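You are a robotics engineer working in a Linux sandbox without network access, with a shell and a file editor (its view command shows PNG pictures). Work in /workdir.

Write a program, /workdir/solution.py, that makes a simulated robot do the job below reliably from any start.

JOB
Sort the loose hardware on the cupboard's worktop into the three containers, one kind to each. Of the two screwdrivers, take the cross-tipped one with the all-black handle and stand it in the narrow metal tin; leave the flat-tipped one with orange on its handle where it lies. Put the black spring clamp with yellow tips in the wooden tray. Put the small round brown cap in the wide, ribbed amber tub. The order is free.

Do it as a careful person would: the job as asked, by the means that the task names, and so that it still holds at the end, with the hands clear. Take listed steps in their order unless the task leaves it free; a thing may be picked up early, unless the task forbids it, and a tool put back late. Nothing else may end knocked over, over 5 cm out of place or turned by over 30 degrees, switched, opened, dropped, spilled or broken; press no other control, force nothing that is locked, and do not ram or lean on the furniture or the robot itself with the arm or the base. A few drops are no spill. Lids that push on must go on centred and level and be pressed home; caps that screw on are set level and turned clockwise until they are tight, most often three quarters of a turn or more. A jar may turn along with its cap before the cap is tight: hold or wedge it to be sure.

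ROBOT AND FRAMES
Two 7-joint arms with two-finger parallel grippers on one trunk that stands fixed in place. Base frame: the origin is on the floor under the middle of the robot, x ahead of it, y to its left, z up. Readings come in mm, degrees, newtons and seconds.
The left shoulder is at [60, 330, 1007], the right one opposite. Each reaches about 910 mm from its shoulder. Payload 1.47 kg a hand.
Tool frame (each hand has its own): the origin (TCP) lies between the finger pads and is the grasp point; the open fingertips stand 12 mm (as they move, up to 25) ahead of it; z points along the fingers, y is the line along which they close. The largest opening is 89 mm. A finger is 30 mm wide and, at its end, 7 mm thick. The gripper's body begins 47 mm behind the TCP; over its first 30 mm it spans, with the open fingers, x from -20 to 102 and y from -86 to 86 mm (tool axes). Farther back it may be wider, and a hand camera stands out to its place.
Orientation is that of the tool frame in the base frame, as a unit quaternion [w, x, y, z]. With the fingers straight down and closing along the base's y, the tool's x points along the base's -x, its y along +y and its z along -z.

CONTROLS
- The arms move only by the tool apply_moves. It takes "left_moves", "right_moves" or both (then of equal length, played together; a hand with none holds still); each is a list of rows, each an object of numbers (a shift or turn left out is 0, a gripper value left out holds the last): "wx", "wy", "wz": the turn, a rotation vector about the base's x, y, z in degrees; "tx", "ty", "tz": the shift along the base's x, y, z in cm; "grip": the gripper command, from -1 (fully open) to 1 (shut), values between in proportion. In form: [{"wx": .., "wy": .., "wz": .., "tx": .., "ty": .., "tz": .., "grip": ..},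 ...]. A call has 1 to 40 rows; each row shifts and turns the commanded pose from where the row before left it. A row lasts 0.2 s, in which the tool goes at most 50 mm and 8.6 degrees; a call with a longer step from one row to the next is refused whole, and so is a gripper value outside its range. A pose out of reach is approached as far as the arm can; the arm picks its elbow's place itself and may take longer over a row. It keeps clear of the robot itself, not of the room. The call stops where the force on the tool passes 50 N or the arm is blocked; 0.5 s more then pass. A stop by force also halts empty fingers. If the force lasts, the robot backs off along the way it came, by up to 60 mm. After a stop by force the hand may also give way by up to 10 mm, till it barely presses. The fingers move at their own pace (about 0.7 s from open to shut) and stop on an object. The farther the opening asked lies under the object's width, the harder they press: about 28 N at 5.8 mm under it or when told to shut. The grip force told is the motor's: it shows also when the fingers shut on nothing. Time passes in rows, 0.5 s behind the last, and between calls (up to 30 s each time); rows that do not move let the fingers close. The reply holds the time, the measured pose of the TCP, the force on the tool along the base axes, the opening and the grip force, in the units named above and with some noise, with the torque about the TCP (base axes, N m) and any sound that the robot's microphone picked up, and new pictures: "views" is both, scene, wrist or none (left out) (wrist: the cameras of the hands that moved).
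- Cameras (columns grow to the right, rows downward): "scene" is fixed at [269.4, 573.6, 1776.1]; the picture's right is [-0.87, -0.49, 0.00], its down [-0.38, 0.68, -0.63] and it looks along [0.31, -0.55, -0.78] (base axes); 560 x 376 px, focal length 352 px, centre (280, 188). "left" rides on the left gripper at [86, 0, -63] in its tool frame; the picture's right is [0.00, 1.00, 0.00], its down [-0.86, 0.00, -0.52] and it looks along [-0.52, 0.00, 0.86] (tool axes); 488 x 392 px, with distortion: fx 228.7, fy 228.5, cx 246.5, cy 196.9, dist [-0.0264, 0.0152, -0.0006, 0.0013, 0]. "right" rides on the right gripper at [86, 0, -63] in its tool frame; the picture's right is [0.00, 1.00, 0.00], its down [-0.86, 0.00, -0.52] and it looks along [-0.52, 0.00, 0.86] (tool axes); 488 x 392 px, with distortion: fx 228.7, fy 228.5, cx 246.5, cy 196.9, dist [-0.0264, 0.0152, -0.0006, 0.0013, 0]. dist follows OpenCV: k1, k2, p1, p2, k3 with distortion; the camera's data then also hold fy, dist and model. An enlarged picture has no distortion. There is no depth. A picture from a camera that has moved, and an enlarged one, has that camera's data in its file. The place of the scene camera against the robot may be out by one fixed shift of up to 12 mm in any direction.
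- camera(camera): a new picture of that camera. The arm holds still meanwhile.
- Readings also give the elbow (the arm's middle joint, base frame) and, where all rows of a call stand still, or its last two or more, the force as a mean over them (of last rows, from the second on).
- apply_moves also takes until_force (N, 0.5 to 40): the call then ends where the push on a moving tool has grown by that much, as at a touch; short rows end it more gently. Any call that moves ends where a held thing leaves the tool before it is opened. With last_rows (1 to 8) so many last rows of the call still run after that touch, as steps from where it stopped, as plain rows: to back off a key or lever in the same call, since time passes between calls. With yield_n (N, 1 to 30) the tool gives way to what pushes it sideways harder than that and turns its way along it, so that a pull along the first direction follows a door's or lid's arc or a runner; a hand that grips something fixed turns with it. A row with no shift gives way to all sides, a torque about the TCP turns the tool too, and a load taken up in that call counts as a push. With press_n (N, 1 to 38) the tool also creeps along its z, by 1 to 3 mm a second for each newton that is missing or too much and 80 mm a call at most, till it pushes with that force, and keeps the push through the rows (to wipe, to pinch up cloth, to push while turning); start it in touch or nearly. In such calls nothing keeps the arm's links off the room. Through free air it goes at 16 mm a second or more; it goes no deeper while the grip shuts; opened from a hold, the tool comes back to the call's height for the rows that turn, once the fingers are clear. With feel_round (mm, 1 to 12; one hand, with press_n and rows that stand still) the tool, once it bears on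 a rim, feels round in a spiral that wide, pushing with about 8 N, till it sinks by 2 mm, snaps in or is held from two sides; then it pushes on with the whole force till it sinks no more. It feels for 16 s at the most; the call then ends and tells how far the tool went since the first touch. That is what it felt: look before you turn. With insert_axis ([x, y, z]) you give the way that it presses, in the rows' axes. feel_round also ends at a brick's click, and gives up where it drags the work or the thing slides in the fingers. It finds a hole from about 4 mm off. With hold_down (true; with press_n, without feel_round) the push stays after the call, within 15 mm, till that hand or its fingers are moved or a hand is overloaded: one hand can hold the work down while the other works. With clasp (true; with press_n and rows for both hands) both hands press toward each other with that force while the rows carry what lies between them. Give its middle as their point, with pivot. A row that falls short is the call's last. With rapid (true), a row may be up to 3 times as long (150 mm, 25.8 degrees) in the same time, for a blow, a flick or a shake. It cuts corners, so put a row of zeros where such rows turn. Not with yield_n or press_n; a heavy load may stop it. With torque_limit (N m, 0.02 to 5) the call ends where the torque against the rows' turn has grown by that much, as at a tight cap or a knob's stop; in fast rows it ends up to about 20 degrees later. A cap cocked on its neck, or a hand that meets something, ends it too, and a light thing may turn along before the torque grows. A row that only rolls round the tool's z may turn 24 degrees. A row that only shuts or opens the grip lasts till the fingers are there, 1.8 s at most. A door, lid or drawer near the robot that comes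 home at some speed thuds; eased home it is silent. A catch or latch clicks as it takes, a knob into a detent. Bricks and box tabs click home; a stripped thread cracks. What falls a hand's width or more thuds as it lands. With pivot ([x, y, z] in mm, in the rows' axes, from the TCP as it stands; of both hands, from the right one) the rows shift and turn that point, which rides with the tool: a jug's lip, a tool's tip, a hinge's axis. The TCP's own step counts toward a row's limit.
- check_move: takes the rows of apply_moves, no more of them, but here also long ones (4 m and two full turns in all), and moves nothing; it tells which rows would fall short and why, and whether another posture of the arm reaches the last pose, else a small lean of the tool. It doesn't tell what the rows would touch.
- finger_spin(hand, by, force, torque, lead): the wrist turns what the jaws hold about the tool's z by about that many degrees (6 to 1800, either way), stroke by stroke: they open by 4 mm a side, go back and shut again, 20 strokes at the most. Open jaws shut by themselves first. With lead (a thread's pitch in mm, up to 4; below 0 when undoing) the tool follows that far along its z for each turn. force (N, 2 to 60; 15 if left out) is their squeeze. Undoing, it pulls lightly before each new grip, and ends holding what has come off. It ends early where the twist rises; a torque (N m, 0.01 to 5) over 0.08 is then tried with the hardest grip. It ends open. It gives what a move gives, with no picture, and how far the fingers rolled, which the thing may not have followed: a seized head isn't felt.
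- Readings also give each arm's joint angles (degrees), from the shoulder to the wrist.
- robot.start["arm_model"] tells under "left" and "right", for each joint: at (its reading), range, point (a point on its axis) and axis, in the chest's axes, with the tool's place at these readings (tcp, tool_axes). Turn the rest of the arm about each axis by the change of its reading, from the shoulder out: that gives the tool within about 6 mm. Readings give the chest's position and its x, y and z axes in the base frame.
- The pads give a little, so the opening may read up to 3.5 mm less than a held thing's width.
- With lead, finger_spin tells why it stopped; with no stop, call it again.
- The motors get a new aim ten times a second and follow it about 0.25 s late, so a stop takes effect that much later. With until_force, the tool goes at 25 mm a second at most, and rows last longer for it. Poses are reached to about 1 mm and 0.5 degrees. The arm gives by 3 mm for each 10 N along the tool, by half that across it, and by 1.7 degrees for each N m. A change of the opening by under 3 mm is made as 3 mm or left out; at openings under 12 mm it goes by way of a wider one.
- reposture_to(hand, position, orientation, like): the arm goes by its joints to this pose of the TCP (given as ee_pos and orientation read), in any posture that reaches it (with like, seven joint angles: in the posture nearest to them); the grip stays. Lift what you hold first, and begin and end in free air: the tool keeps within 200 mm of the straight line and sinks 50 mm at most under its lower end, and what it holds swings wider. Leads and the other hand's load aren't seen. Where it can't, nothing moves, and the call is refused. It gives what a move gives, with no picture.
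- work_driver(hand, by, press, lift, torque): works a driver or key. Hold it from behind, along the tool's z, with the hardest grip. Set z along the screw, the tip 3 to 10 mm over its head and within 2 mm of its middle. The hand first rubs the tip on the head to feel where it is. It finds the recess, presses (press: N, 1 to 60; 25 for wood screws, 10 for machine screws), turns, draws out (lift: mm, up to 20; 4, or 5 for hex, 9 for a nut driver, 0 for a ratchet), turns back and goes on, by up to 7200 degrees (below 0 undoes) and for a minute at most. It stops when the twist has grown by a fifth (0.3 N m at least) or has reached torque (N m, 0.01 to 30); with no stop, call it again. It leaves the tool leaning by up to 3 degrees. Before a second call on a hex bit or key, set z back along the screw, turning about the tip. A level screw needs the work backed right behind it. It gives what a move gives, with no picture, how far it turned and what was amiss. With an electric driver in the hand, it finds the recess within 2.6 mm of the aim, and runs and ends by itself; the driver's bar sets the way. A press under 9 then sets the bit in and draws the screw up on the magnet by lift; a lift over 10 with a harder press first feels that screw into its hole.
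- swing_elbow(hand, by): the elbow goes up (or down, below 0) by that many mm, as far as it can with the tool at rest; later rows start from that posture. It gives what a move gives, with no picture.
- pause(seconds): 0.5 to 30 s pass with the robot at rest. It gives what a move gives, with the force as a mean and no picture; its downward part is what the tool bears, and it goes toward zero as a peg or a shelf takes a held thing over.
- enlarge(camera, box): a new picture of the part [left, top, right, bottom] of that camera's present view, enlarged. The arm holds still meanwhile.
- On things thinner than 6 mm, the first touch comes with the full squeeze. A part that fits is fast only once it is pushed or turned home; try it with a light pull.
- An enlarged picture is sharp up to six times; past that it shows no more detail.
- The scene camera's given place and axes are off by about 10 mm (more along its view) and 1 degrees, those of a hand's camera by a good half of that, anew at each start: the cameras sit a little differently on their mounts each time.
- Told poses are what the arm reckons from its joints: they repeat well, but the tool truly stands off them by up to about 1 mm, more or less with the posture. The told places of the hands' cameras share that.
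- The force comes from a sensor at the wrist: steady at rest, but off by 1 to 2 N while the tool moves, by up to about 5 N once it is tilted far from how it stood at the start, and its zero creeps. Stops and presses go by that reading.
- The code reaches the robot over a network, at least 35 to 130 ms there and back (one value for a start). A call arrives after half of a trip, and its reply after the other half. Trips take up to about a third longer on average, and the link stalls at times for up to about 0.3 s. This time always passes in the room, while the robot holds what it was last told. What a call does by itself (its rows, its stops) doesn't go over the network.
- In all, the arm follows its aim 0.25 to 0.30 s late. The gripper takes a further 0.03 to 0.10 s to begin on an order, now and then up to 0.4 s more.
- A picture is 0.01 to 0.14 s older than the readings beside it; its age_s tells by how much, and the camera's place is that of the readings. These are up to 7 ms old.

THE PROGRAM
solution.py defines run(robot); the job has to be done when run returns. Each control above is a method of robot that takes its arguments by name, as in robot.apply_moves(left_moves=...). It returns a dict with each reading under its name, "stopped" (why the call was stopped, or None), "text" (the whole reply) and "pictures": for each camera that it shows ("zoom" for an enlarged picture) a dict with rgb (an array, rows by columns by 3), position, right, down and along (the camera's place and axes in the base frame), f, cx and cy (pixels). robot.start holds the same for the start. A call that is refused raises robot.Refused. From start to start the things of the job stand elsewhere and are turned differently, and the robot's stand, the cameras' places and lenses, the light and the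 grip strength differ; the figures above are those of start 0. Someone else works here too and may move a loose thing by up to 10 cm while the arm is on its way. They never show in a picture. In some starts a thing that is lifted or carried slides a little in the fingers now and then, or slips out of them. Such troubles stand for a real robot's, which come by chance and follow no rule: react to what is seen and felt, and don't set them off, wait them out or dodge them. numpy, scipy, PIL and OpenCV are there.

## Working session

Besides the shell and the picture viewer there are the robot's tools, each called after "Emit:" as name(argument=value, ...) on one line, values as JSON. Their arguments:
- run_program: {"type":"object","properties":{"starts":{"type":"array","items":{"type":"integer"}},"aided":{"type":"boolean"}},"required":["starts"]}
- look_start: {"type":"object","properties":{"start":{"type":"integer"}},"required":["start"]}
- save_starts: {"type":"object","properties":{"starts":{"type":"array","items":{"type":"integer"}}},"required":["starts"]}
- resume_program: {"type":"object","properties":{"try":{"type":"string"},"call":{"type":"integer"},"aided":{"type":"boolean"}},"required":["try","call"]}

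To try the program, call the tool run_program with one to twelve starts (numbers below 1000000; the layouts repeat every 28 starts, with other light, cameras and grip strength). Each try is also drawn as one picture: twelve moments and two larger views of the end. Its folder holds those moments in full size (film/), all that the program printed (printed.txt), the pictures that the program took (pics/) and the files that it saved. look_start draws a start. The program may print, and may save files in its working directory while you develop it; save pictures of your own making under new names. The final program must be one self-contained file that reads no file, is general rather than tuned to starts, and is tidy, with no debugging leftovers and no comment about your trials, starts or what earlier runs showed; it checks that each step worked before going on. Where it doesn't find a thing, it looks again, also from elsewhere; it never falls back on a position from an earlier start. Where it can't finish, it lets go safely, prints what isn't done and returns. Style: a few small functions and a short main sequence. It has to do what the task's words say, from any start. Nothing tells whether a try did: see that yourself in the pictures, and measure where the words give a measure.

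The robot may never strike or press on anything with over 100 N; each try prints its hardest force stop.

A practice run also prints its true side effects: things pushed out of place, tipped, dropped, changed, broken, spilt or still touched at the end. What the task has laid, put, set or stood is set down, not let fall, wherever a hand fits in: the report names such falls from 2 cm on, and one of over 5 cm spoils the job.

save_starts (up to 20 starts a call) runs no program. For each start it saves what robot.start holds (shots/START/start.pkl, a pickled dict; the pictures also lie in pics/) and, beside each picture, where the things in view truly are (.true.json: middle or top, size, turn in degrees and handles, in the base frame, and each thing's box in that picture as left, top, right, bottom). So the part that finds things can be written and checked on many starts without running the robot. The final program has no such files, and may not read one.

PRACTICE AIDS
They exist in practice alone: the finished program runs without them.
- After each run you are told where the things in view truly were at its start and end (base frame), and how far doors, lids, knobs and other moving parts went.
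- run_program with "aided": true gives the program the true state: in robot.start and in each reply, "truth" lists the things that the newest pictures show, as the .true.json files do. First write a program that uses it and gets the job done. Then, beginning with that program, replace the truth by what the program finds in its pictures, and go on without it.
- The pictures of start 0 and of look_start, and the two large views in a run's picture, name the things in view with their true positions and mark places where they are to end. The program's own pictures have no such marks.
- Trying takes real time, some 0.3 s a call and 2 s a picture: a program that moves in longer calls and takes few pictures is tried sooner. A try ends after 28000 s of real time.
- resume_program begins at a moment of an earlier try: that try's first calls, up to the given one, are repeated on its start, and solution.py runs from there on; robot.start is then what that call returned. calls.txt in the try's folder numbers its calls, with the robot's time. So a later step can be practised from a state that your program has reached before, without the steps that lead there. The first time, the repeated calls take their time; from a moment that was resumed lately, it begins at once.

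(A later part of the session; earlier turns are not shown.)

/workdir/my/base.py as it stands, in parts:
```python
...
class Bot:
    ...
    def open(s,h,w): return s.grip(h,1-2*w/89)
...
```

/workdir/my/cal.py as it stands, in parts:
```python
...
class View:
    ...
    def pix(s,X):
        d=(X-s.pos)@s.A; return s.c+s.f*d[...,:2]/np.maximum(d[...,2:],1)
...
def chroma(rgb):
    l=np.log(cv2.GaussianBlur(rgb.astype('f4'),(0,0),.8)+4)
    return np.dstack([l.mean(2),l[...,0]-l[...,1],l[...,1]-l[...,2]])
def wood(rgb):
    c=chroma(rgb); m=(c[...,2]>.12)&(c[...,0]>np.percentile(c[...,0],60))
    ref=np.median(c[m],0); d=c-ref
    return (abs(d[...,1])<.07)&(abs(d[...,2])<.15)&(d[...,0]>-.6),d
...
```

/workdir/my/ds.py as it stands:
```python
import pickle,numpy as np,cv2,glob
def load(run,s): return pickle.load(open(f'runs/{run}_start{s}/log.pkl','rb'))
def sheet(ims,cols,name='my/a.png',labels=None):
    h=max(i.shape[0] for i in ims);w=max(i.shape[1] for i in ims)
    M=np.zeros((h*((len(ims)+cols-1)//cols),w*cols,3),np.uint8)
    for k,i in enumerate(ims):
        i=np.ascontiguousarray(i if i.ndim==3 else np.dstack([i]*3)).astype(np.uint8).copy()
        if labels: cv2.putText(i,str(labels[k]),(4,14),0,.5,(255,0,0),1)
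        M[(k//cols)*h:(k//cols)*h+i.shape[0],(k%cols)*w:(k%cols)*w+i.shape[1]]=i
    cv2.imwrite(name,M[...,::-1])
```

View /workdir/my/a.png

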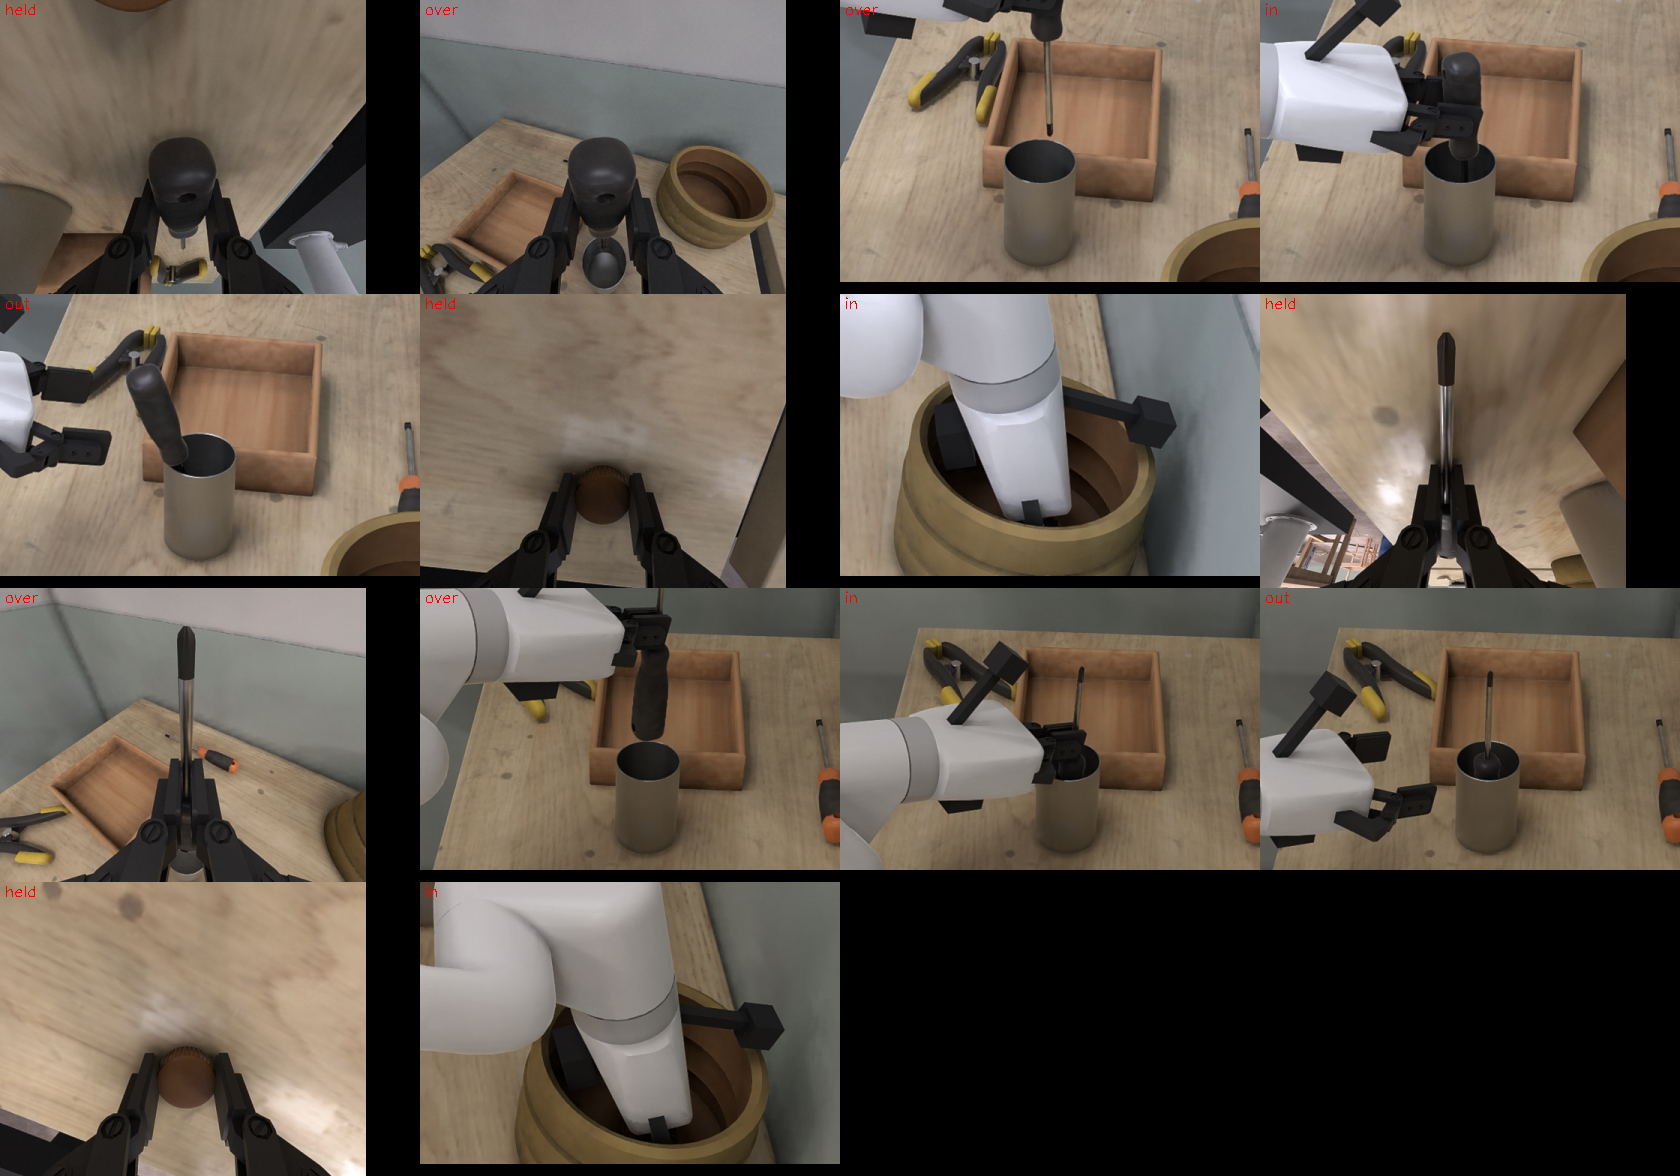

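```bash
cd /workdir; cat > my/t3.py <<'E'
import sys;sys.path.insert(0,'my')
from cal import *
np.set_printoptions(precision=2,suppress=True,linewidth=170)
C=pickle.load(open('my/cal.pkl','rb'))
def ring(r,z,n=24): a=np.arange(n)*2*np.pi/n; return np.c_[r*np.cos(a),r*np.sin(a),np.full(n,z)]
P={'handle':('cross screwdriver',[(u,v,875) for u in range(-85,-10,10) for v in(-4,0,4)]),
'shaft':('cross screwdriver',[(u,0,866) for u in range(10,80,10)]),
'arm':('spring clamp',[(u,-24+s*21,868) for u in range(0,40,8) for s in(-1,1)]),
'yellow':('spring clamp',[(u,-24+s*39,868) for u in range(-70,-35,8) for s in(-1,1)]),
'jaw':('spring clamp',[(u,-24+s*4,868) for u in (65,70,74) for s in(-1,1)]),
'cap':('lid',ring(9,866)),'tinwall':('swab tin top',ring(26,950)),'tubrim':('wax tub top',ring(80,965)),'tubwall':('wax tub top',ring(70,965)),'tubfloor':('wax tub top',ring(20,862)),
'trayfloor':('wooden tray top',ring(40,858)),'trayrim':('wooden tray top',[(u,s*81,900) for u in range(-90,91,20) for s in(-1,1)]),
'wood':('lid',ring(45,850))}
S={k:[] for k in P}
for s in range(12):
    L=load('005',s); T=L[-1]['truth']; refs={'left':[],'right':[]}
    for e in L:
        if e['tag'] not in('near','far','tray','clamp','tub','tin','cap','driver'): continue
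        v=View(e['pic'],C[s,e['cam']]); m,d=wood(v.rgb); refs[e['cam']].append(np.median(chroma(v.rgb)[m],0))
        for k,(n,pts) in P.items():
            t=T[n];c=t.get('centre',t.get('top'));a=np.radians(90 if 'tray' in n else t['yaw']);pts=np.array(pts,float)
            X=np.c_[c[0]+pts[:,0]*np.cos(a)-pts[:,1]*np.sin(a),c[1]+pts[:,0]*np.sin(a)+pts[:,1]*np.cos(a),pts[:,2]]
            uv=v.pix(X).astype(int); ok=(uv[:,0]>2)&(uv[:,0]<486)&(uv[:,1]>2)&(uv[:,1]<228)
            S[k]+=list(d[uv[ok,1],uv[ok,0]])
    print(s,*[f'{np.mean(r,0)} {np.std(r,0)}' for r in refs.values()])
for k,v in S.items(): print(k.ljust(10),len(v),*np.percentile(v,[3,20,50,80,97],axis=0).T)
E
python3 my/t3.py; python3 -c "
import sys;sys.path.insert(0,'my')
from ds import *
ims=[load('006',4)[-1]['pic']['rgb']]+[[e for e in load('005',s) if e['tag']=='far'][s%2]['pic']['rgb'] for s in (0,1,3,4,6,7,10)]
sheet(ims,4)
"
```

```text
0 [4.98 0.15 0.24] [0.08 0.   0.  ] [5.15 0.13 0.22] [0.01 0.   0.  ]
1 [5.03 0.16 0.25] [0.09 0.   0.01] [5.09 0.15 0.24] [0.03 0.   0.  ]
2 [4.85 0.1  0.2 ] [0.05 0.   0.  ] [5.03 0.07 0.17] [0.03 0.   0.  ]
3 [4.92 0.1  0.21] [0.03 0.   0.  ] [5.   0.12 0.2 ] [0.07 0.   0.  ]
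4 [4.98 0.06 0.14] [0.09 0.   0.  ] [4.88 0.11 0.15] [0.05 0.   0.  ]
5 [4.91 0.12 0.22] [0.03 0.   0.01] [5.04 0.11 0.21] [0.07 0.   0.  ]
6 [5.01 0.07 0.16] [0.06 0.   0.  ] [5.01 0.05 0.16] [0.08 0.   0.  ]
7 [4.97 0.08 0.2 ] [0.04 0.   0.  ] [5.04 0.1  0.2 ] [0.06 0.   0.  ]
8 [4.87 0.09 0.22] [0.07 0.   0.01] [4.95 0.1  0.23] [0.03 0.   0.  ]
9 [5.02 0.12 0.22] [0.04 0.   0.01] [5.06 0.13 0.18] [0.05 0.   0.  ]
10 [4.82 0.07 0.16] [0.1  0.   0.01] [4.97 0.14 0.22] [0.04 0.   0.  ]
11 [4.94 0.14 0.19] [0.06 0.   0.  ] [5.04 0.15 0.22] [0.05 0.   0.01]
handle     976 [-1.19 -1.01 -0.9  -0.77 -0.55] [-0.09 -0.08 -0.07 -0.06 -0.04] [-0.2  -0.17 -0.15 -0.14 -0.12]
shaft      317 [-0.39 -0.31 -0.23 -0.05  0.16] [-0.09 -0.07 -0.05 -0.03  0.  ] [-0.16 -0.14 -0.11 -0.07 -0.01]
arm        307 [-1.13 -1.03 -0.91 -0.74 -0.54] [-0.12 -0.1  -0.08 -0.07 -0.04] [-0.21 -0.2  -0.18 -0.16 -0.09]
yellow     294 [-0.41 -0.25 -0.15 -0.07  0.03] [0.02 0.03 0.04 0.05 0.07] [0.31 0.5  0.56 0.61 0.64]
jaw        216 [-0.76 -0.45 -0.22 -0.09 -0.01] [0.01 0.03 0.04 0.05 0.09] [0.24 0.42 0.51 0.59 0.7 ]
cap        1115 [-0.63 -0.57 -0.51 -0.46 -0.37] [0.18 0.23 0.25 0.28 0.3 ] [0.05 0.14 0.19 0.25 0.29]
tinwall    1459 [-1.93 -1.55 -1.28 -1.01 -0.46] [-0.13 -0.11 -0.1  -0.08 -0.05] [-0.19 -0.17 -0.15 -0.12 -0.08]
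tubrim     735 [-0.63 -0.48 -0.39 -0.3  -0.21] [0.04 0.05 0.06 0.07 0.09] [0.2  0.22 0.24 0.26 0.28]
tubwall    719 [-1.78 -1.32 -0.99 -0.78 -0.67] [0.16 0.2  0.23 0.25 0.29] [0.1  0.16 0.21 0.24 0.31]
tubfloor   1453 [-1.23 -1.07 -0.81 -0.65 -0.3 ] [0.06 0.1  0.17 0.2  0.22] [0.11 0.14 0.18 0.32 0.38]
trayfloor  1937 [-0.36 -0.27 -0.21 -0.13 -0.06] [0.12 0.13 0.15 0.17 0.2 ] [0.09 0.11 0.12 0.14 0.17]
trayrim    1212 [-0.34 -0.25 -0.17 -0.09 -0.01] [0.09 0.12 0.13 0.14 0.16] [0.07 0.09 0.1  0.12 0.13]
wood       1199 [-0.27 -0.1  -0.01  0.06  0.16] [-0.02 -0.01 -0.    0.01  0.03] [-0.05 -0.02 -0.01  0.01  0.03]
```

View /workdir/my/a.png

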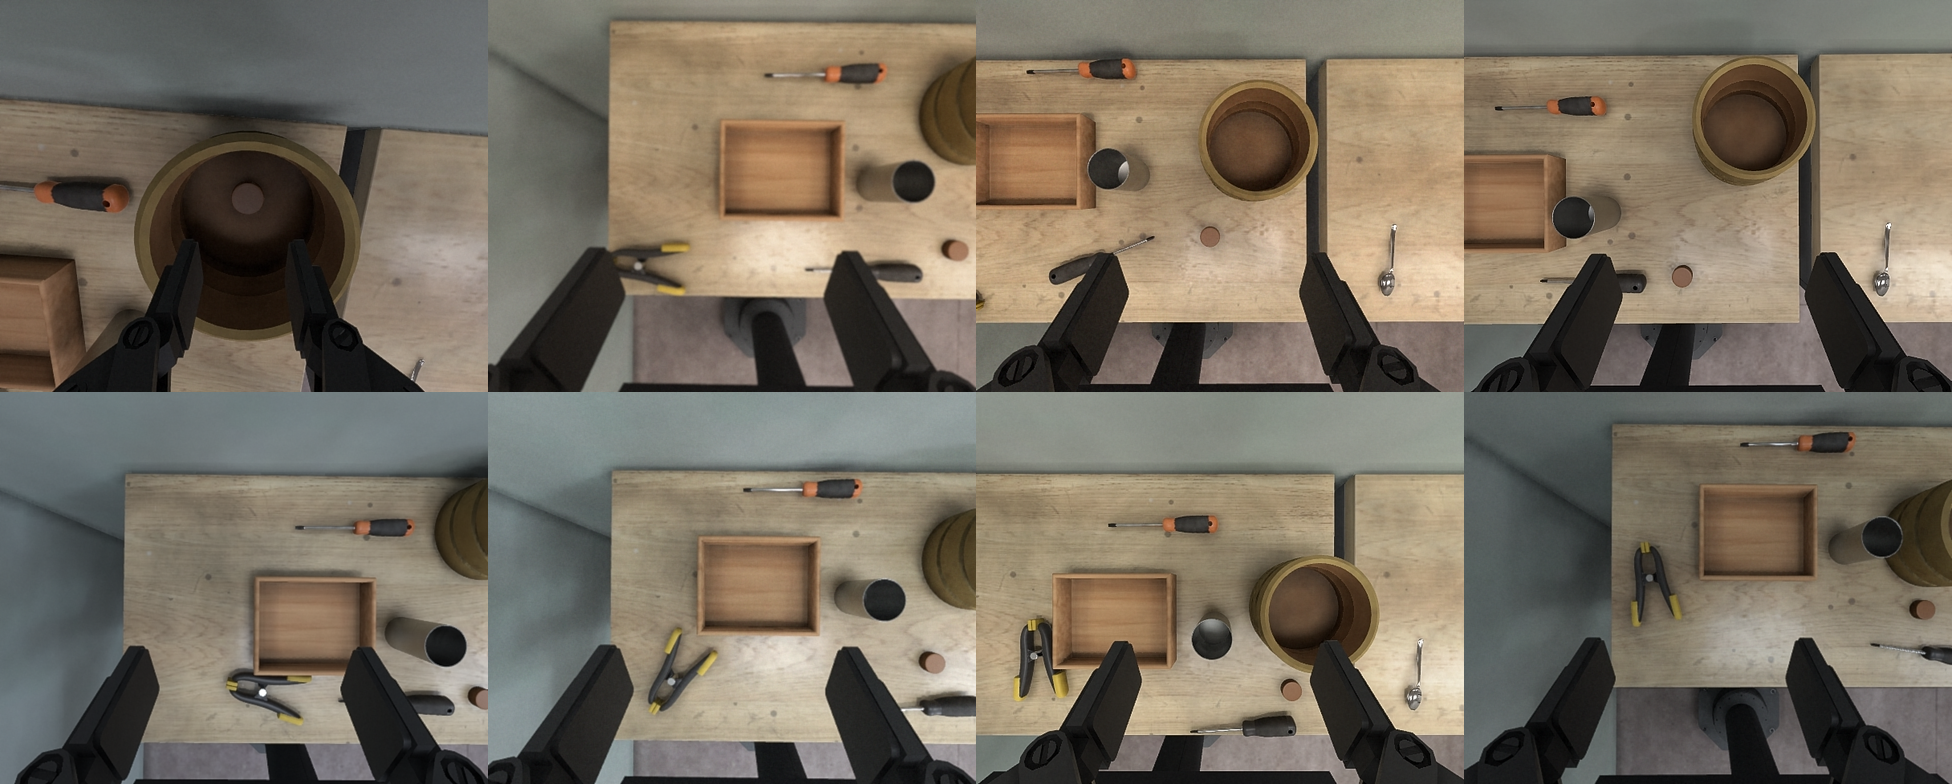

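```bash
cd /workdir; mkdir -p src; cat > src/a_head.py <<'E'
"""Sort a screwdriver, a spring clamp and a cap into their tin, tray and tub.

Lengths are in mm and angles in degrees, in the robot's base frame unless said otherwise.
"""
from collections import namedtuple
from itertools import combinations, product

import cv2
import numpy as np
from scipy import ndimage
from scipy.optimize import least_squares
from scipy.spatial.transform import Rotation

WORKTOP = 850.0
UP = np.array([0.0, 0.0, 1.0])


class Setback(Exception):
    """A step did not work; the worktop has to be looked at again."""


# ---------------------------------------------------------------- geometry

def wrap(angle):
    return (angle + 180) % 360 - 180


def heading(yaw):
    return np.array([np.cos(np.radians(yaw)), np.sin(np.radians(yaw)), 0.0])


def bearing(vector):
    return np.degrees(np.arctan2(vector[1], vector[0]))


def turn(x=0.0, y=0.0, z=0.0):
    return Rotation.from_euler("xyz", [x, y, z], degrees=True).as_matrix()


class Frame(namedtuple("Frame", "pos axes")):
    """Place and orientation of a rigid body."""

    def __call__(self, points):
        return np.asarray(points) @ self.axes.T + self.pos

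    def __matmul__(self, other):
        return Frame(self(other.pos), self.axes @ other.axes)

    def inverse(self):
        return Frame(-self.axes.T @ self.pos, self.axes.T)

    @property
    def yaw(self):
        return bearing(self.axes[:, 0])


def lying(x, y, yaw=0.0, z=WORKTOP):
    return Frame(np.array([x, y, z], float), turn(z=yaw))


class Pose(namedtuple("Pose", "pos yaw tilt")):
    """A tool pose: its camera side faces yaw, and the fingers lean from straight down toward there by tilt."""

    @property
    def frame(self):
        return Frame(np.asarray(self.pos, float), turn(180, -self.tilt, self.yaw))

    def moved(self, shift):
        return self._replace(pos=np.add(self.pos, shift))

    def raised_to(self, z):
        return self.moved((z - self.pos[2]) * UP)


def line(a, b, n):
    return np.linspace(a, b, n)


def ring(radius, z, n=24):
    return np.array([radius * heading(a) + z * UP for a in np.arange(n) * 360 / n])


def mirrored(points):
    """The points and their mirror images across the x-z plane."""
    return np.vstack([points, np.multiply(points, [1, -1, 1])])
E
cat > src/b_hand.py <<'E'


# ---------------------------------------------------------------- the hands

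SHOULDER = {"left": np.array([60.0, 330.0, 1007.0]), "right": np.array([60.0, -330.0, 1007.0])}
WRIST = np.array([-76.0, 0.0, -247.0])  # centre of the wrist in the tool frame, the camera facing away from it
WRIST_REACH = 628.0
MAX_YAW = 150.0  # from the arm's own bearing; the last joint ends soon after
LENS = np.array([86.0, 0.0, -63.0])
LENS_TILT = 31.0  # the tool's tilt at which its camera looks straight down
FULL_OPENING = 89.0


def finger_reach(opening):
    """How far the fingertips stand ahead of the TCP; they swing on links of 55 mm."""
    return np.sqrt(55**2 - ((opening - 18) / 2) ** 2) - 30


def finger_outline(opening):
    """Convex pieces (pad, bracket, link) of the finger on the tool's +y side, as corner points."""
    y, z = opening / 2, finger_reach(opening)
    elbow = (57 + 0.33 * opening, -38 - 0.38 * opening)
    pad = product((-15, 15), (y, y + 7), (z, z - 40))
    bracket = product((-9, 9), (y + 5, y + 14), (z - 8, z - 45))
    link = [(x, *p) for x in (-13, 13) for p in ((y, z - 42), (y + 19, z - 45), (12, -55), elbow)]
    return [np.array(list(piece), float) for piece in (pad, bracket, link)]


def hand_points(opening):
    """Points on the outside of the hand and the wrist, in the tool frame."""
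    edges = [line(a, b, 5) for piece in finger_outline(opening) for a, b in combinations(piece, 2)]
    body = [line((-x, y, z), (x, y, z), 5) for x, z in ((24, -50), (32, -105), (38, -155)) for y in (0, 25, 48)]
    box = list(product((-56,), (0, 19), (-82, -121)))
    camera = [(x, y, z) for x, z in ((70, -72), (95, -60), (112, -85)) for y in (0, 18)]
    wrist = [ring(52, z, 12) + (x, 0, 0) for x, z in ((0, -190), (0, -250), (-76, -215), (-76, -280))]
    return mirrored(np.vstack(edges + body + wrist + [box, camera]))


def camera_over(x, y, z, yaw=0.0, tilt=LENS_TILT):
    """The tool pose that puts its camera at this place."""
    return Pose(np.array([x, y, z]) - turn(180, -tilt, yaw) @ LENS, yaw, tilt)


class Hand:
    """One arm with its gripper and camera."""

    def __init__(self, robot, side, readings):
        self.robot, self.side, self.readings = robot, side, readings
        self.outward = np.sign(SHOULDER[side][1])
        self.mount_error = np.zeros(6)
        self.wood_tint = None

    def call(self, control, **arguments):
        reply = getattr(self.robot, control)(**arguments)
        self.readings.update(reply)
        return reply

    @property
    def opening(self):
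        return self.readings[self.side + "_width"]

    @property
    def frame(self):
        w, x, y, z = self.readings[self.side + "_orientation"]
        return Frame(np.array(self.readings[self.side + "_ee_pos"]), Rotation.from_quat([x, y, z, w]).as_matrix())

    @property
    def pose(self):
        pos, axes = self.frame
        return Pose(pos, bearing(axes[:, 1]) + 90, np.degrees(np.arctan2(axes[2, 0], -axes[2, 2])))

    def arm_bearing(self, pos):
        return bearing(np.subtract(pos, SHOULDER[self.side]))

    def twist(self, pose):
        """How far the last joint is turned from its middle, roughly."""
        return wrap(pose.yaw - self.arm_bearing(pose.frame(WRIST * UP)))

    def stretch(self, pose):
        """The distance from the shoulder to the wrist."""
        to_axis = pose.frame(WRIST * UP) - SHOULDER[self.side]
        along = pose.frame.axes[:, 2]
        side = np.cross(np.cross(UP, heading(bearing(to_axis))), along)
        return np.linalg.norm(to_axis + abs(WRIST[0]) * side / np.linalg.norm(side))

    def reaches(self, pose):
        return abs(self.twist(pose)) < MAX_YAW and self.stretch(pose) < WRIST_REACH

    def between(self, a, b, step=45.0, sweep=8.0):
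        """Poses from a to b; the yaw goes the way round that the last joint allows."""
        spin = self.twist(b) - self.twist(a)
        spin += wrap(b.yaw - a.yaw - spin)
        shift, lean = np.subtract(b.pos, a.pos), b.tilt - a.tilt
        n = int(np.ceil(max(np.linalg.norm(shift) / step, np.hypot(spin, lean) / sweep, 1)))
        return [Pose(a.pos + shift * t, a.yaw + spin * t, a.tilt + lean * t) for t in np.arange(1, n + 1) / n]

    def rows(self, route, **pace):
        rows, last = [], self.frame
        for a, b in zip([self.pose, *route], route):
            for pose in self.between(a, b, **pace):
                now = pose.frame
                spin = Rotation.from_matrix(now.axes @ last.axes.T).as_rotvec(degrees=True)
                rows.append(dict(zip(("tx", "ty", "tz", "wx", "wy", "wz"), map(float, (*(now.pos - last.pos) / 10, *spin)))))
                last = now
        return rows

    def can_follow(self, *route):
        reply = self.robot.check_move(**{self.side + "_moves": self.rows(route, step=400, sweep=35)})
        return "fall short" not in reply["text"]

    def follow(self, *route, until_force=None, **pace):
        """Move along the route; returns why the arm stopped early, or None."""
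        rows = self.rows(route, **pace)
        guard = {"until_force": until_force} if until_force else {}
        for i in range(0, len(rows), 40):
            stopped = self.call("apply_moves", **{self.side + "_moves": rows[i:i + 40]}, **guard)["stopped"]
            if stopped:
                return stopped
        return None

    def move(self, *route, **pace):
        """Move through free air, and make sure that the tool arrives."""
        stopped = self.follow(*route, **pace)
        (pos, axes), goal = self.frame, route[-1].frame
        if stopped or np.linalg.norm(pos - goal.pos) > 8 or np.linalg.norm(axes - goal.axes) > 0.1:
            raise Setback(f"the {self.side} hand did not arrive ({stopped or 'out of reach'})")

    def feel_toward(self, goal, force=4.0):
        """Go slowly until the goal or a touch; returns how far short of the goal the tool is."""
        for _ in range(4):
            before = self.frame.pos
            if not self.follow(goal, until_force=force, step=4.5, sweep=2) or np.linalg.norm(self.frame.pos - before) < 2:
                break
        return np.linalg.norm(self.frame.pos - goal.pos)

    def open_to(self, opening):
        self.call("apply_moves", **{self.side + "_moves": [{"grip": float(np.clip(1 - 2 * opening / FULL_OPENING, -1, 1))}]})

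    def rise(self, height=230.0):
        """Go up to this height over the worktop, and draw back where the arm is too stretched for that."""
        pose = self.pose
        if pose.pos[2] < WORKTOP + height:
            goal = pose.raised_to(WORKTOP + height)
            while self.stretch(goal) > WRIST_REACH:
                goal = goal.moved(-10 * heading(self.arm_bearing(goal.pos)))
            self.follow(goal)

    def park(self):
        self.rise()
        self.follow(camera_over(350, 370 * self.outward, WORKTOP + 440))
E
cat > src/d_jobs.py <<'E'


# ---------------------------------------------------------------- room for the hand

# What stands in the way, in each thing's frame: upright walls (from, to, half thickness, height).
SOLIDS = {
    "cap": [((0, 0), (0, 0), 19, 16)],
    "screwdriver": [((-90, 0), (-15, 0), 17, 31), ((0, 0), (96, 0), 3, 19)],
    "flat screwdriver": [((-95, 0), (-15, 0), 18, 33), ((0, 0), (110, 0), 4, 20)],
    "clamp": [((a, s * b), (c, s * d), r, 26) for s in (1, -1) for a, b, c, d, r in
              ((-79, 41, -43, 36, 8), (-60, 32, -10, 21, 8), (-10, 21, 30, 20, 7), (30, 20, 63, 2, 7), (0, 0, 0, 20, 10))],
    "tin": [((0, 0), (0, 0), 32, 100)],
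    "tub": [((0, 0), (0, 0), 92, 115)],
    "tray": [((s * 101, -81), (s * 101, 81), 4, 50) for s in (1, -1)] + [((-101, s * 81), (101, s * 81), 4, 50) for s in (1, -1)],
    "standing screwdriver": [((0, 0), (0, 0), 45, 210)],
}
FLOOR = {"tin": 3.0, "tray": 8.0, "tub": 12.0}
SHAFT_HEIGHT = 15.5
BUTT = np.array([-106.0, 0.0, SHAFT_HEIGHT])


def clearance(points, things):
    """The least distance from these points to any of the things; below 0 where they overlap."""
    least = np.inf
    for name, frame in things.items():
        local = frame.inverse()(points)
        for a, b, half, height in SOLIDS[name]:
            span, offset = np.subtract(b, a), local[:, :2] - a
            along = np.clip(offset @ span / max(span @ span, 1), 0, 1)
            beside = np.linalg.norm(offset - along[:, None] * span, axis=1) - half
            least = min(least, np.maximum(beside, local[:, 2] - height).min())
    return least


def solid_points(name):
    """Points round a thing, in its own frame."""
    return np.vstack([line((*a, z), (*b, z), 6) + rim for a, b, half, height in SOLIDS[name]
                      for z in (0, height) for rim in ring(half, 0, 6)])


def without(things, *names):
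    return {name: frame for name, frame in things.items() if name not in names}


# ---------------------------------------------------------------- choosing a grasp

Grasp = namedtuple("Grasp", "pose width cost")
Plan = namedtuple("Plan", "hand grasp opening place")
HOVER = 100.0


def pinch(point, yaw, tilt, width, cost, floor):
    """The grasp whose pads meet this point, with the closed fingertips just over the floor."""
    lean = np.radians(tilt)
    z = floor + 2.5 + finger_reach(width) * np.cos(lean) + 14 * abs(np.sin(lean))
    pos = point - (z - point[2]) * np.tan(lean) * heading(yaw)
    return Grasp(Pose(np.array([*pos[:2], z]), yaw, tilt), width, cost)


def cap_grasps(cap):
    for yaw, tilt in product(range(-180, 180, 15), (17, 21, 25, 29)):
        yield pinch(cap((0, 0, 9)) + 4 * heading(yaw), yaw, tilt, 38, (tilt - 17) / 2, cap.pos[2])


def clamp_grasps(clamp):
    """Across the body near the pivot, or else on one of the two handles."""
    spots = [(4, 0, 0, 57, 0), (18, 0, 0, 55, 3), (-44, 32, -12, 22, 8), (-44, -32, 12, 22, 8)]
    for (x, y, angle, width, cost), flip, tilt in product(spots, (0, 180), (0, 12, -12)):
        cost += abs(tilt) / 3 + (1 if flip == 0 else 0)
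        yield pinch(clamp((x, y, 12)), clamp.yaw + angle + flip, tilt, width, cost, clamp.pos[2])


def screwdriver_grasps(driver):
    """On the shaft, so that the handle can go all the way down into the tin."""
    for x, tilt in product((20, 32, 44), (-16, -8, 0)):
        yield pinch(driver((x, 0, SHAFT_HEIGHT)), driver.yaw, tilt, 6, (x - 20) / 6 + (tilt + 16) / 6, driver.pos[2])


# ---------------------------------------------------------------- choosing how to set down

def tub_places(hand, tub, held):
    """The hand only fits with its widest part in the tub's middle and its camera over the rim."""
    tilt = np.degrees(np.arctan2(-held.axes[0, 2], held.axes[2, 2] * -1)) * -1
    for swing in (0, 20, -20):
        yaw = hand.arm_bearing(tub.pos) + swing
        axes = turn(180, -tilt, yaw)
        z = tub.pos[2] + FLOOR["tub"] - (axes @ held.pos)[2]
        middle = tub((0, 0, 105))
        yield Pose(middle + axes[:, 2] * (z - middle[2]) / axes[2, 2], yaw, tilt), abs(swing) / 10


def tray_places(hand, tray, held):
    """The clamp lies level, along the tray and in its middle."""
    tilt = np.degrees(np.arctan2(held.axes[0, 2], -held.axes[2, 2]))
    skew = (Pose(np.zeros(3), 0, tilt).frame @ held).yaw
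    for flip in (0, 180):
        pose = Pose(np.zeros(3), tray.yaw + flip - skew, tilt)
        yield pose.moved(tray((0, 0, FLOOR["tray"])) - (pose.frame @ held)((-8, 0, 0))), 0


def tin_places(hand, tin, held):
    """The screwdriver stands upright on its butt in the tin's middle."""
    tilt = np.degrees(np.arctan2(held.axes[0, 0], -held.axes[2, 0]))
    for swing in (0, 15, -15, 30, -30, 45, -45):
        pose = Pose(np.zeros(3), hand.arm_bearing(tin.pos) + swing, tilt)
        yield pose.moved(tin((0, 0, FLOOR["tin"])) - (pose.frame @ held)(BUTT)), abs(swing) / 15


Job = namedtuple("Job", "thing container grasps places")
JOBS = [Job("clamp", "tray", clamp_grasps, tray_places),
        Job("cap", "tub", cap_grasps, tub_places),
        Job("screwdriver", "tin", screwdriver_grasps, tin_places)]


def entry(job, place):
    """The pose from which the thing is lowered into its container, just over the rim."""
    rise = SOLIDS[job.container][0][3] - FLOOR[job.container] + 18
    axis = place.frame.axes[:, 2] if job.container == "tub" else -UP
    return place.moved(axis * rise / axis[2])


def strain(hand, pose):
    return max(abs(hand.twist(pose)) - 60, 0) / 25 + max(hand.stretch(pose) - 520, 0) / 30


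def best_place(hand, job, things, held, opening):
    """The (cost, pose) of the best way to set the held thing down, or None."""
    others = without(things, job.thing, *(["tub"] if job.container == "tub" else []))
    options = []
    for pose, cost in job.places(hand, things[job.container], held):
        if hand.reaches(pose) and hand.reaches(entry(job, pose)):
            room = clearance(pose.frame(hand_points(opening + 8)), others)
            if room > 0:
                options.append((cost + strain(hand, pose) + max(12 - room, 0), pose))
    return min(options, key=lambda option: option[0], default=None)


def plans(hands, job, things):
    """All ways to do the job that leave the hand room, the best one first."""
    thing, found = things[job.thing], []
    for grasp in job.grasps(thing):
        able = [hand for hand in hands if hand.reaches(grasp.pose) and hand.reaches(grasp.pose.moved(HOVER * UP))]
        if not able:
            continue
        rooms = []
        for gap in (13, 9, 5):
            opening = min(grasp.width + 2 * gap, FULL_OPENING)
            points = grasp.pose.frame(hand_points(opening))
            rooms.append((min(clearance(points, without(things, job.thing)), clearance(points, {job.thing: thing}) + 2), opening))
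        room, opening = max(rooms)
        for hand in able if room > 1 else []:
            place = best_place(hand, job, things, grasp.pose.frame.inverse() @ thing, grasp.width)
            if place:
                cost = grasp.cost + place[0] + strain(hand, grasp.pose) + 2 * max(8 - room, 0)
                found.append((cost, Plan(hand, grasp, opening, place[1])))
    return [plan for _, plan in sorted(found, key=lambda option: option[0])]


def carry_route(hand, job, things, held, start, goal):
    """Up, across and down to the goal, no higher than it takes to pass over everything."""
    points = np.vstack([hand_points(hand.opening), held(solid_points(job.thing))])
    others = without(things, job.thing)
    for z in np.arange(max(start.pos[2], goal.pos[2]), WORKTOP + 380, 15):
        route = [start.raised_to(z), goal.raised_to(z), goal]
        swept = np.vstack([pose.frame(points) for pose in hand.between(*route[:2], step=20)])
        if min(clearance(swept, others), swept[:, 2].min() - WORKTOP) > 14:
            return route
    raise Setback(f"there is no free way to the {job.container}")
E
cat > my/dbg.py <<'E'


# ---- DEBUG (not in the final file)
import pickle, time
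def log(*a): print(*a,file=open('trace.txt','a'))
TRUTH={}; PICS=[]
NAMES={'cross screwdriver':'screwdriver','spring clamp':'clamp','lid':'cap','swab tin':'tin','wooden tray':'tray','wax tub':'tub','amber glue tub':'tub','flat screwdriver':'flat screwdriver'}
def note_truth(rep):
    for t in rep.get('truth',[]):
        n=NAMES.get(t['name'])
        if n and ('centre' in t or n not in TRUTH or 'centre' not in TRUTH[n] or n in('tub','tin')):
            c=t.get('centre',t.get('top')); o=TRUTH.get(n)
            if o and 'centre' in o and 'centre' not in t and np.hypot(*np.subtract(c,o['centre'])[:2])<2: continue
            TRUTH[n]=t
def true_frame(n):
    t=TRUTH[n]; c=t.get('centre',t.get('top')); yaw=t['yaw'] if 'centre' in t else 90
    f=lying(c[0],c[1],yaw)
    return Frame(f((8,-24,0)),f.axes) if n=='clamp' else f
class Spy:
    def __init__(s,robot): s.r=robot; s.start=robot.start; s.Refused=robot.Refused; s.n=0; s.st=dict(robot.start); note_truth(robot.start)
    def __getattr__(s,k):
        def f(**kw):
            rep=getattr(s.r,k)(**kw); s.n+=1; note_truth(rep); s.st.update(rep)
            if k=='apply_moves':
                h='left' if 'left_moves' in kw else 'right'; rows=kw[h+'_moves']
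                log(f"#{s.n} t={rep['t']} {h[0]} n={len(rows)}",'g=%.2f'%rows[-1]['grip'] if 'grip' in rows[-1] else '', 'uf' if 'until_force' in kw else '',np.round(rep[h+'_ee_pos']),'j',np.round(rep[h+'_joint angles']).astype(int),'w',rep[h+'_width'],'F',rep[h+'_force'],(rep['stopped'] or '')[:90],*[f'{a}={b}' for a,b in rep.items() if not a.startswith(('left','right','chest')) and a not in('t','text','truth','pictures','stopped')])
            elif k=='check_move':
                if 'fall short' in rep['text']: log(f'#{s.n} check',rep['text'][:160])
            elif rep.get('pictures'):
                PICS.append(dict(n=s.n,cam=kw.get('camera'),box=kw.get('box'),pic=list(rep['pictures'].values())[0],truth=dict(TRUTH),seen=[t['name'] for t in rep.get('truth',[])],st={a:b for a,b in s.st.items() if a not in('pictures','truth','text','arm_model')}))
            return rep
        return f
_run=run
def run(robot):
    try: _run(Spy(robot))
    finally: pickle.dump(PICS,open('log.pkl','wb'))
E
cat > my/aided_main.py <<'E'


def snap(hand): hand.call('enlarge',camera=hand.side,box=[0,0,488,392])
def things_now(done):
    t={n:true_frame(n) for n in TRUTH if n not in done}
    return t
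def inhand(hand,job,tag):
    snap(hand); t=TRUTH[job.thing]; log('   INHAND',tag,job.thing,np.round(hand.frame.inverse()(t['centre']),0),'yaw',round(wrap(t['yaw']-hand.pose.yaw)),'tilt',t['tilt'],'z',t['foot_top_z'])
def do(hands,job,done):
    things=things_now(done)
    for _ in range(4):
        plan=next(p for p in plans(hands,job,things) if p.hand.can_follow(p.grasp.pose.moved(HOVER*UP),p.grasp.pose,p.grasp.pose.moved(HOVER*UP),entry(job,p.place),p.place))
        hand=plan.hand; g=plan.grasp.pose
        log('PLAN',job.thing,hand.side,np.round(g.pos),round(g.yaw),g.tilt,plan.grasp.width,plan.opening,'->',np.round(plan.place.pos),round(plan.place.yaw),round(plan.place.tilt))
        for o in hands:
            if o is not hand: o.park()
        hand.rise(); hand.open_to(plan.opening); hand.move(g.raised_to(WORKTOP+230),g.moved(HOVER*UP)); snap(hand)
        new=things_now(done); ch={n:np.round(new[n].pos-things[n].pos) for n in things if np.linalg.norm(new[n].pos-things[n].pos)>2}
        things=new
        if ch: log('MOVED at hover',ch); print('moved at hover',ch); continue
        hand.feel_toward(g); snap(hand)
        new=things_now(done); ch={n:np.round(new[n].pos-things[n].pos) for n in things if np.linalg.norm(new[n].pos-things[n].pos)>2}
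        things=new
        if ch: log('MOVED at low',ch); print('moved at low',ch); continue
        break
    hand.open_to(0); inhand(hand,job,'closed')
    held=hand.frame.inverse()@things[job.thing]
    hand.move(hand.pose.moved(30*UP),step=15); inhand(hand,job,'lifted')
    place=best_place(hand,job,things,held,hand.opening)[1]
    for p in carry_route(hand,job,things,held,hand.pose,entry(job,place)):
        hand.move(p,step=30,sweep=6); inhand(hand,job,'carry')
    axis=(place.pos-entry(job,place).pos); axis/=np.linalg.norm(axis)
    short=hand.feel_toward(place.moved(8*axis),3); log('short',short); inhand(hand,job,'down')
    hand.open_to(hand.opening+8)
    if job.thing=='screwdriver':
        hand.open_to(80); hand.move(hand.pose.moved(-70*heading(hand.pose.yaw)),step=10)
    else: hand.feel_toward(entry(job,place),6)
    hand.rise(); snap(hand)
def run(robot):
    rd=dict(robot.start); hands=[Hand(robot,s,rd) for s in('left','right')]
    for h in hands: h.move(camera_over(470,220*h.outward,1290)); snap(h)
    for h in hands: h.move(camera_over(670,200*h.outward,1290)); snap(h); h.park()
    done=[]
    for job in JOBS:
        for k in range(3):
            try: do(hands,job,done); done.append(job.thing); break
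            except Setback as e:
                print('setback',job.thing,e); log('SETBACK',e)
                for h in hands:
                    if h.opening<80: h.open_to(60); h.rise(); h.open_to(89); h.move(camera_over(560,200*h.outward,1290)); snap(h)
                log('  now',TRUTH[job.thing])
E
cat src/a_head.py src/b_hand.py src/d_jobs.py my/aided_main.py my/dbg.py > solution.py
cat > my/t4.py <<'E'
import sys,json,pickle,time;sys.path.insert(0,'.')
import solution as S, numpy as np
for s in range(28):
    S.TRUTH.clear()
    for k in (s,s+28):
      try:
        for c in ['left','right','scene']: S.note_truth({'truth':json.load(open(f'shots/{k}/pics/000_{c}.true.json'))['things']})
      except FileNotFoundError: pass
    if s<12: S.note_truth({'truth':list(pickle.load(open(f'runs/005_start{s}/log.pkl','rb'))[-1]['truth'].values())})
    if 'tub' not in S.TRUTH: S.TRUTH['tub']=dict(top=[790,-260,862],yaw=0)
    things={n:S.true_frame(n) for n in S.TRUTH}
    hands=[S.Hand(None,h,{}) for h in('left','right')]; o=[]
    t=time.time()
    for job in S.JOBS:
        P=S.plans(hands,job,things)
        if P: p=P[0]; o.append(f"{len(P):3d} {p.hand.side[0]} tw{p.hand.twist(p.grasp.pose):5.0f} t{p.grasp.pose.tilt:3d} w{p.grasp.width}/{p.opening:.0f} >{p.hand.twist(p.place):4.0f} t{p.place.tilt:3.0f} s{p.hand.stretch(p.place):.0f}")
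        else: o.append('NONE')
        things.pop(job.thing)
    print(s,' | '.join(o),round(time.time()-t,1))
E
python3 my/t4.py
```

```text
0  10 l tw -103 t 12 w57/83 > -75 t 12 s608 |  38 r tw   25 t 25 w38/64 >   0 t 25 s623 |  18 r tw   53 t-16 w6/32 >   0 t 74 s402 1.0
1   8 l tw   55 t  0 w22/48 > -86 t  0 s607 |  65 r tw   13 t 17 w38/64 >   0 t 17 s586 |  17 l tw  -34 t-16 w6/32 >   0 t 74 s462 1.1
2  24 l tw  -50 t  0 w57/83 > -70 t  0 s560 |  76 r tw  -54 t 17 w38/64 >   0 t 17 s614 |   9 r tw  109 t-16 w6/32 >   0 t 74 s359 1.1
3   8 l tw   -7 t  0 w57/83 > -78 t  0 s551 |  77 r tw  -46 t 17 w38/64 >   0 t 17 s611 |  16 l tw  112 t-16 w6/32 >   0 t 74 s379 1.1
4   9 l tw  -84 t  0 w22/48 > -71 t -0 s544 |  76 r tw  -45 t 17 w38/64 >   0 t 17 s610 |  18 r tw   52 t-16 w6/32 >   0 t 74 s296 1.1
5  20 l tw  -54 t 12 w57/83 > -75 t 12 s607 |  57 r tw  -51 t 21 w38/64 >   0 t 21 s622 |  16 r tw -105 t-16 w6/32 >   0 t 74 s412 1.0
6  16 l tw  -27 t  0 w57/83 > -73 t  0 s579 |  75 r tw  -52 t 17 w38/64 >   0 t 17 s551 |  18 r tw   63 t-16 w6/32 >   0 t 74 s385 1.1
7  13 l tw    7 t  0 w22/48 > -77 t  0 s578 |  41 r tw  -58 t 17 w38/64 >   0 t 17 s456 |  12 r tw   63 t-16 w6/32 >   0 t 74 s288 0.9
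8  24 l tw  100 t  0 w57/83 > -81 t -0 s545 |  57 r tw  -49 t 21 w38/64 >   0 t 21 s619 |  13 l tw   98 t-16 w6/32 >   0 t 74 s376 1.1
9  20 l tw  -56 t  0 w57/83 > -82 t  0 s543 |  19 r tw    3 t 29 w38/64 >   0 t 29 s621 |  14 l tw  109 t-16 w6/32 >   0 t 74 s368 0.9
10 NONE |  26 r tw  -46 t 25 w38/64 >   0 t 25 s570 |   9 r tw   63 t-16 w6/32 >   0 t 74 s455 0.7
11  12 l tw   16 t  0 w57/83 > -72 t  0 s515 |  76 r tw  -58 t 17 w38/64 >   0 t 17 s622 |  18 r tw   34 t-16 w6/32 >   0 t 74 s334 1.1
12  24 l tw  -49 t  0 w57/83 > -71 t  0 s576 |  76 r tw  -53 t 17 w38/64 >   0 t 17 s591 |  18 l tw  -51 t-16 w6/32 >   0 t 74 s424 1.1
13  24 l tw   42 t  0 w57/83 > -66 t  0 s596 |  78 r tw  -45 t 17 w38/64 >   0 t 17 s605 |  18 l tw  -67 t-16 w6/32 >   0 t 74 s457 1.2
14  12 l tw   14 t  0 w57/83 > -76 t  0 s505 |  77 r tw  -11 t 17 w38/64 >   0 t 17 s616 |  18 r tw   42 t-16 w6/32 >   0 t 74 s355 1.1
15  12 l tw    0 t  0 w57/83 > -76 t  0 s557 |  79 r tw  -60 t 17 w38/64 >   0 t 17 s584 |  18 l tw  -31 t-16 w6/32 >   0 t 74 s392 1.1
16  22 l tw -117 t  0 w57/83 > -63 t  0 s609 |  76 r tw  -20 t 17 w38/64 >   0 t 17 s619 |  18 r tw   64 t-16 w6/32 >   0 t 74 s331 1.1
17  24 l tw  -57 t  0 w57/83 > -71 t  0 s571 |  76 r tw  -54 t 17 w38/64 >   0 t 17 s569 |  18 r tw   34 t-16 w6/32 >   0 t 74 s376 1.1
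18  13 l tw   22 t  0 w57/83 > -63 t  0 s555 |  25 r tw   64 t 17 w38/56 >   0 t 17 s456 |  18 r tw   61 t-16 w6/32 >   0 t 74 s291 0.8
19  24 l tw   72 t  0 w57/83 > -71 t  0 s521 |  77 r tw  -42 t 17 w38/64 >   0 t 17 s556 |  18 r tw   25 t-16 w6/32 >   0 t 74 s337 1.2
20  19 l tw  -31 t  0 w57/83 > -69 t  0 s579 |  76 r tw  -51 t 17 w38/64 >   0 t 17 s621 |  18 r tw   42 t-16 w6/32 >   0 t 74 s366 1.1
21   8 l tw   -7 t  0 w57/75 > -78 t  0 s604 |  76 r tw  -39 t 17 w38/64 >   0 t 17 s588 |  16 r tw  -97 t-16 w6/32 >   0 t 74 s442 1.0
22   6 l tw  -16 t-12 w57/83 > 105 t-12 s609 |  78 r tw   41 t 17 w38/64 >   0 t 17 s616 |  14 r tw -121 t-16 w6/32 >   0 t 74 s401 1.0
23  34 l tw   83 t  0 w57/83 > -63 t -0 s554 |  76 r tw  -60 t 17 w38/64 >   0 t 17 s481 |   9 r tw   68 t-16 w6/32 >   0 t 74 s291 1.1
24  32 l tw  -30 t  0 w57/83 > -64 t  0 s549 |  41 r tw   41 t 17 w38/64 >   0 t 17 s459 |  18 r tw   50 t-16 w6/32 >   0 t 74 s305 0.9
25  27 l tw   27 t  0 w57/83 > -67 t  0 s535 |  41 r tw   40 t 17 w38/64 >   0 t 17 s460 |  18 r tw   19 t-16 w6/32 >   0 t 74 s309 0.9
26  27 l tw  -63 t  0 w57/83 > -62 t  0 s613 |  57 r tw  -58 t 21 w38/64 >   0 t 21 s620 |  18 r tw   49 t-16 w6/32 >   0 t 74 s335 1.0
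27  25 l tw  -94 t  0 w57/83 > -69 t  0 s578 |  57 r tw   23 t 21 w38/64 >   0 t 21 s627 |  13 r tw -107 t-16 w6/32 >   0 t 74 s357 0.9
```

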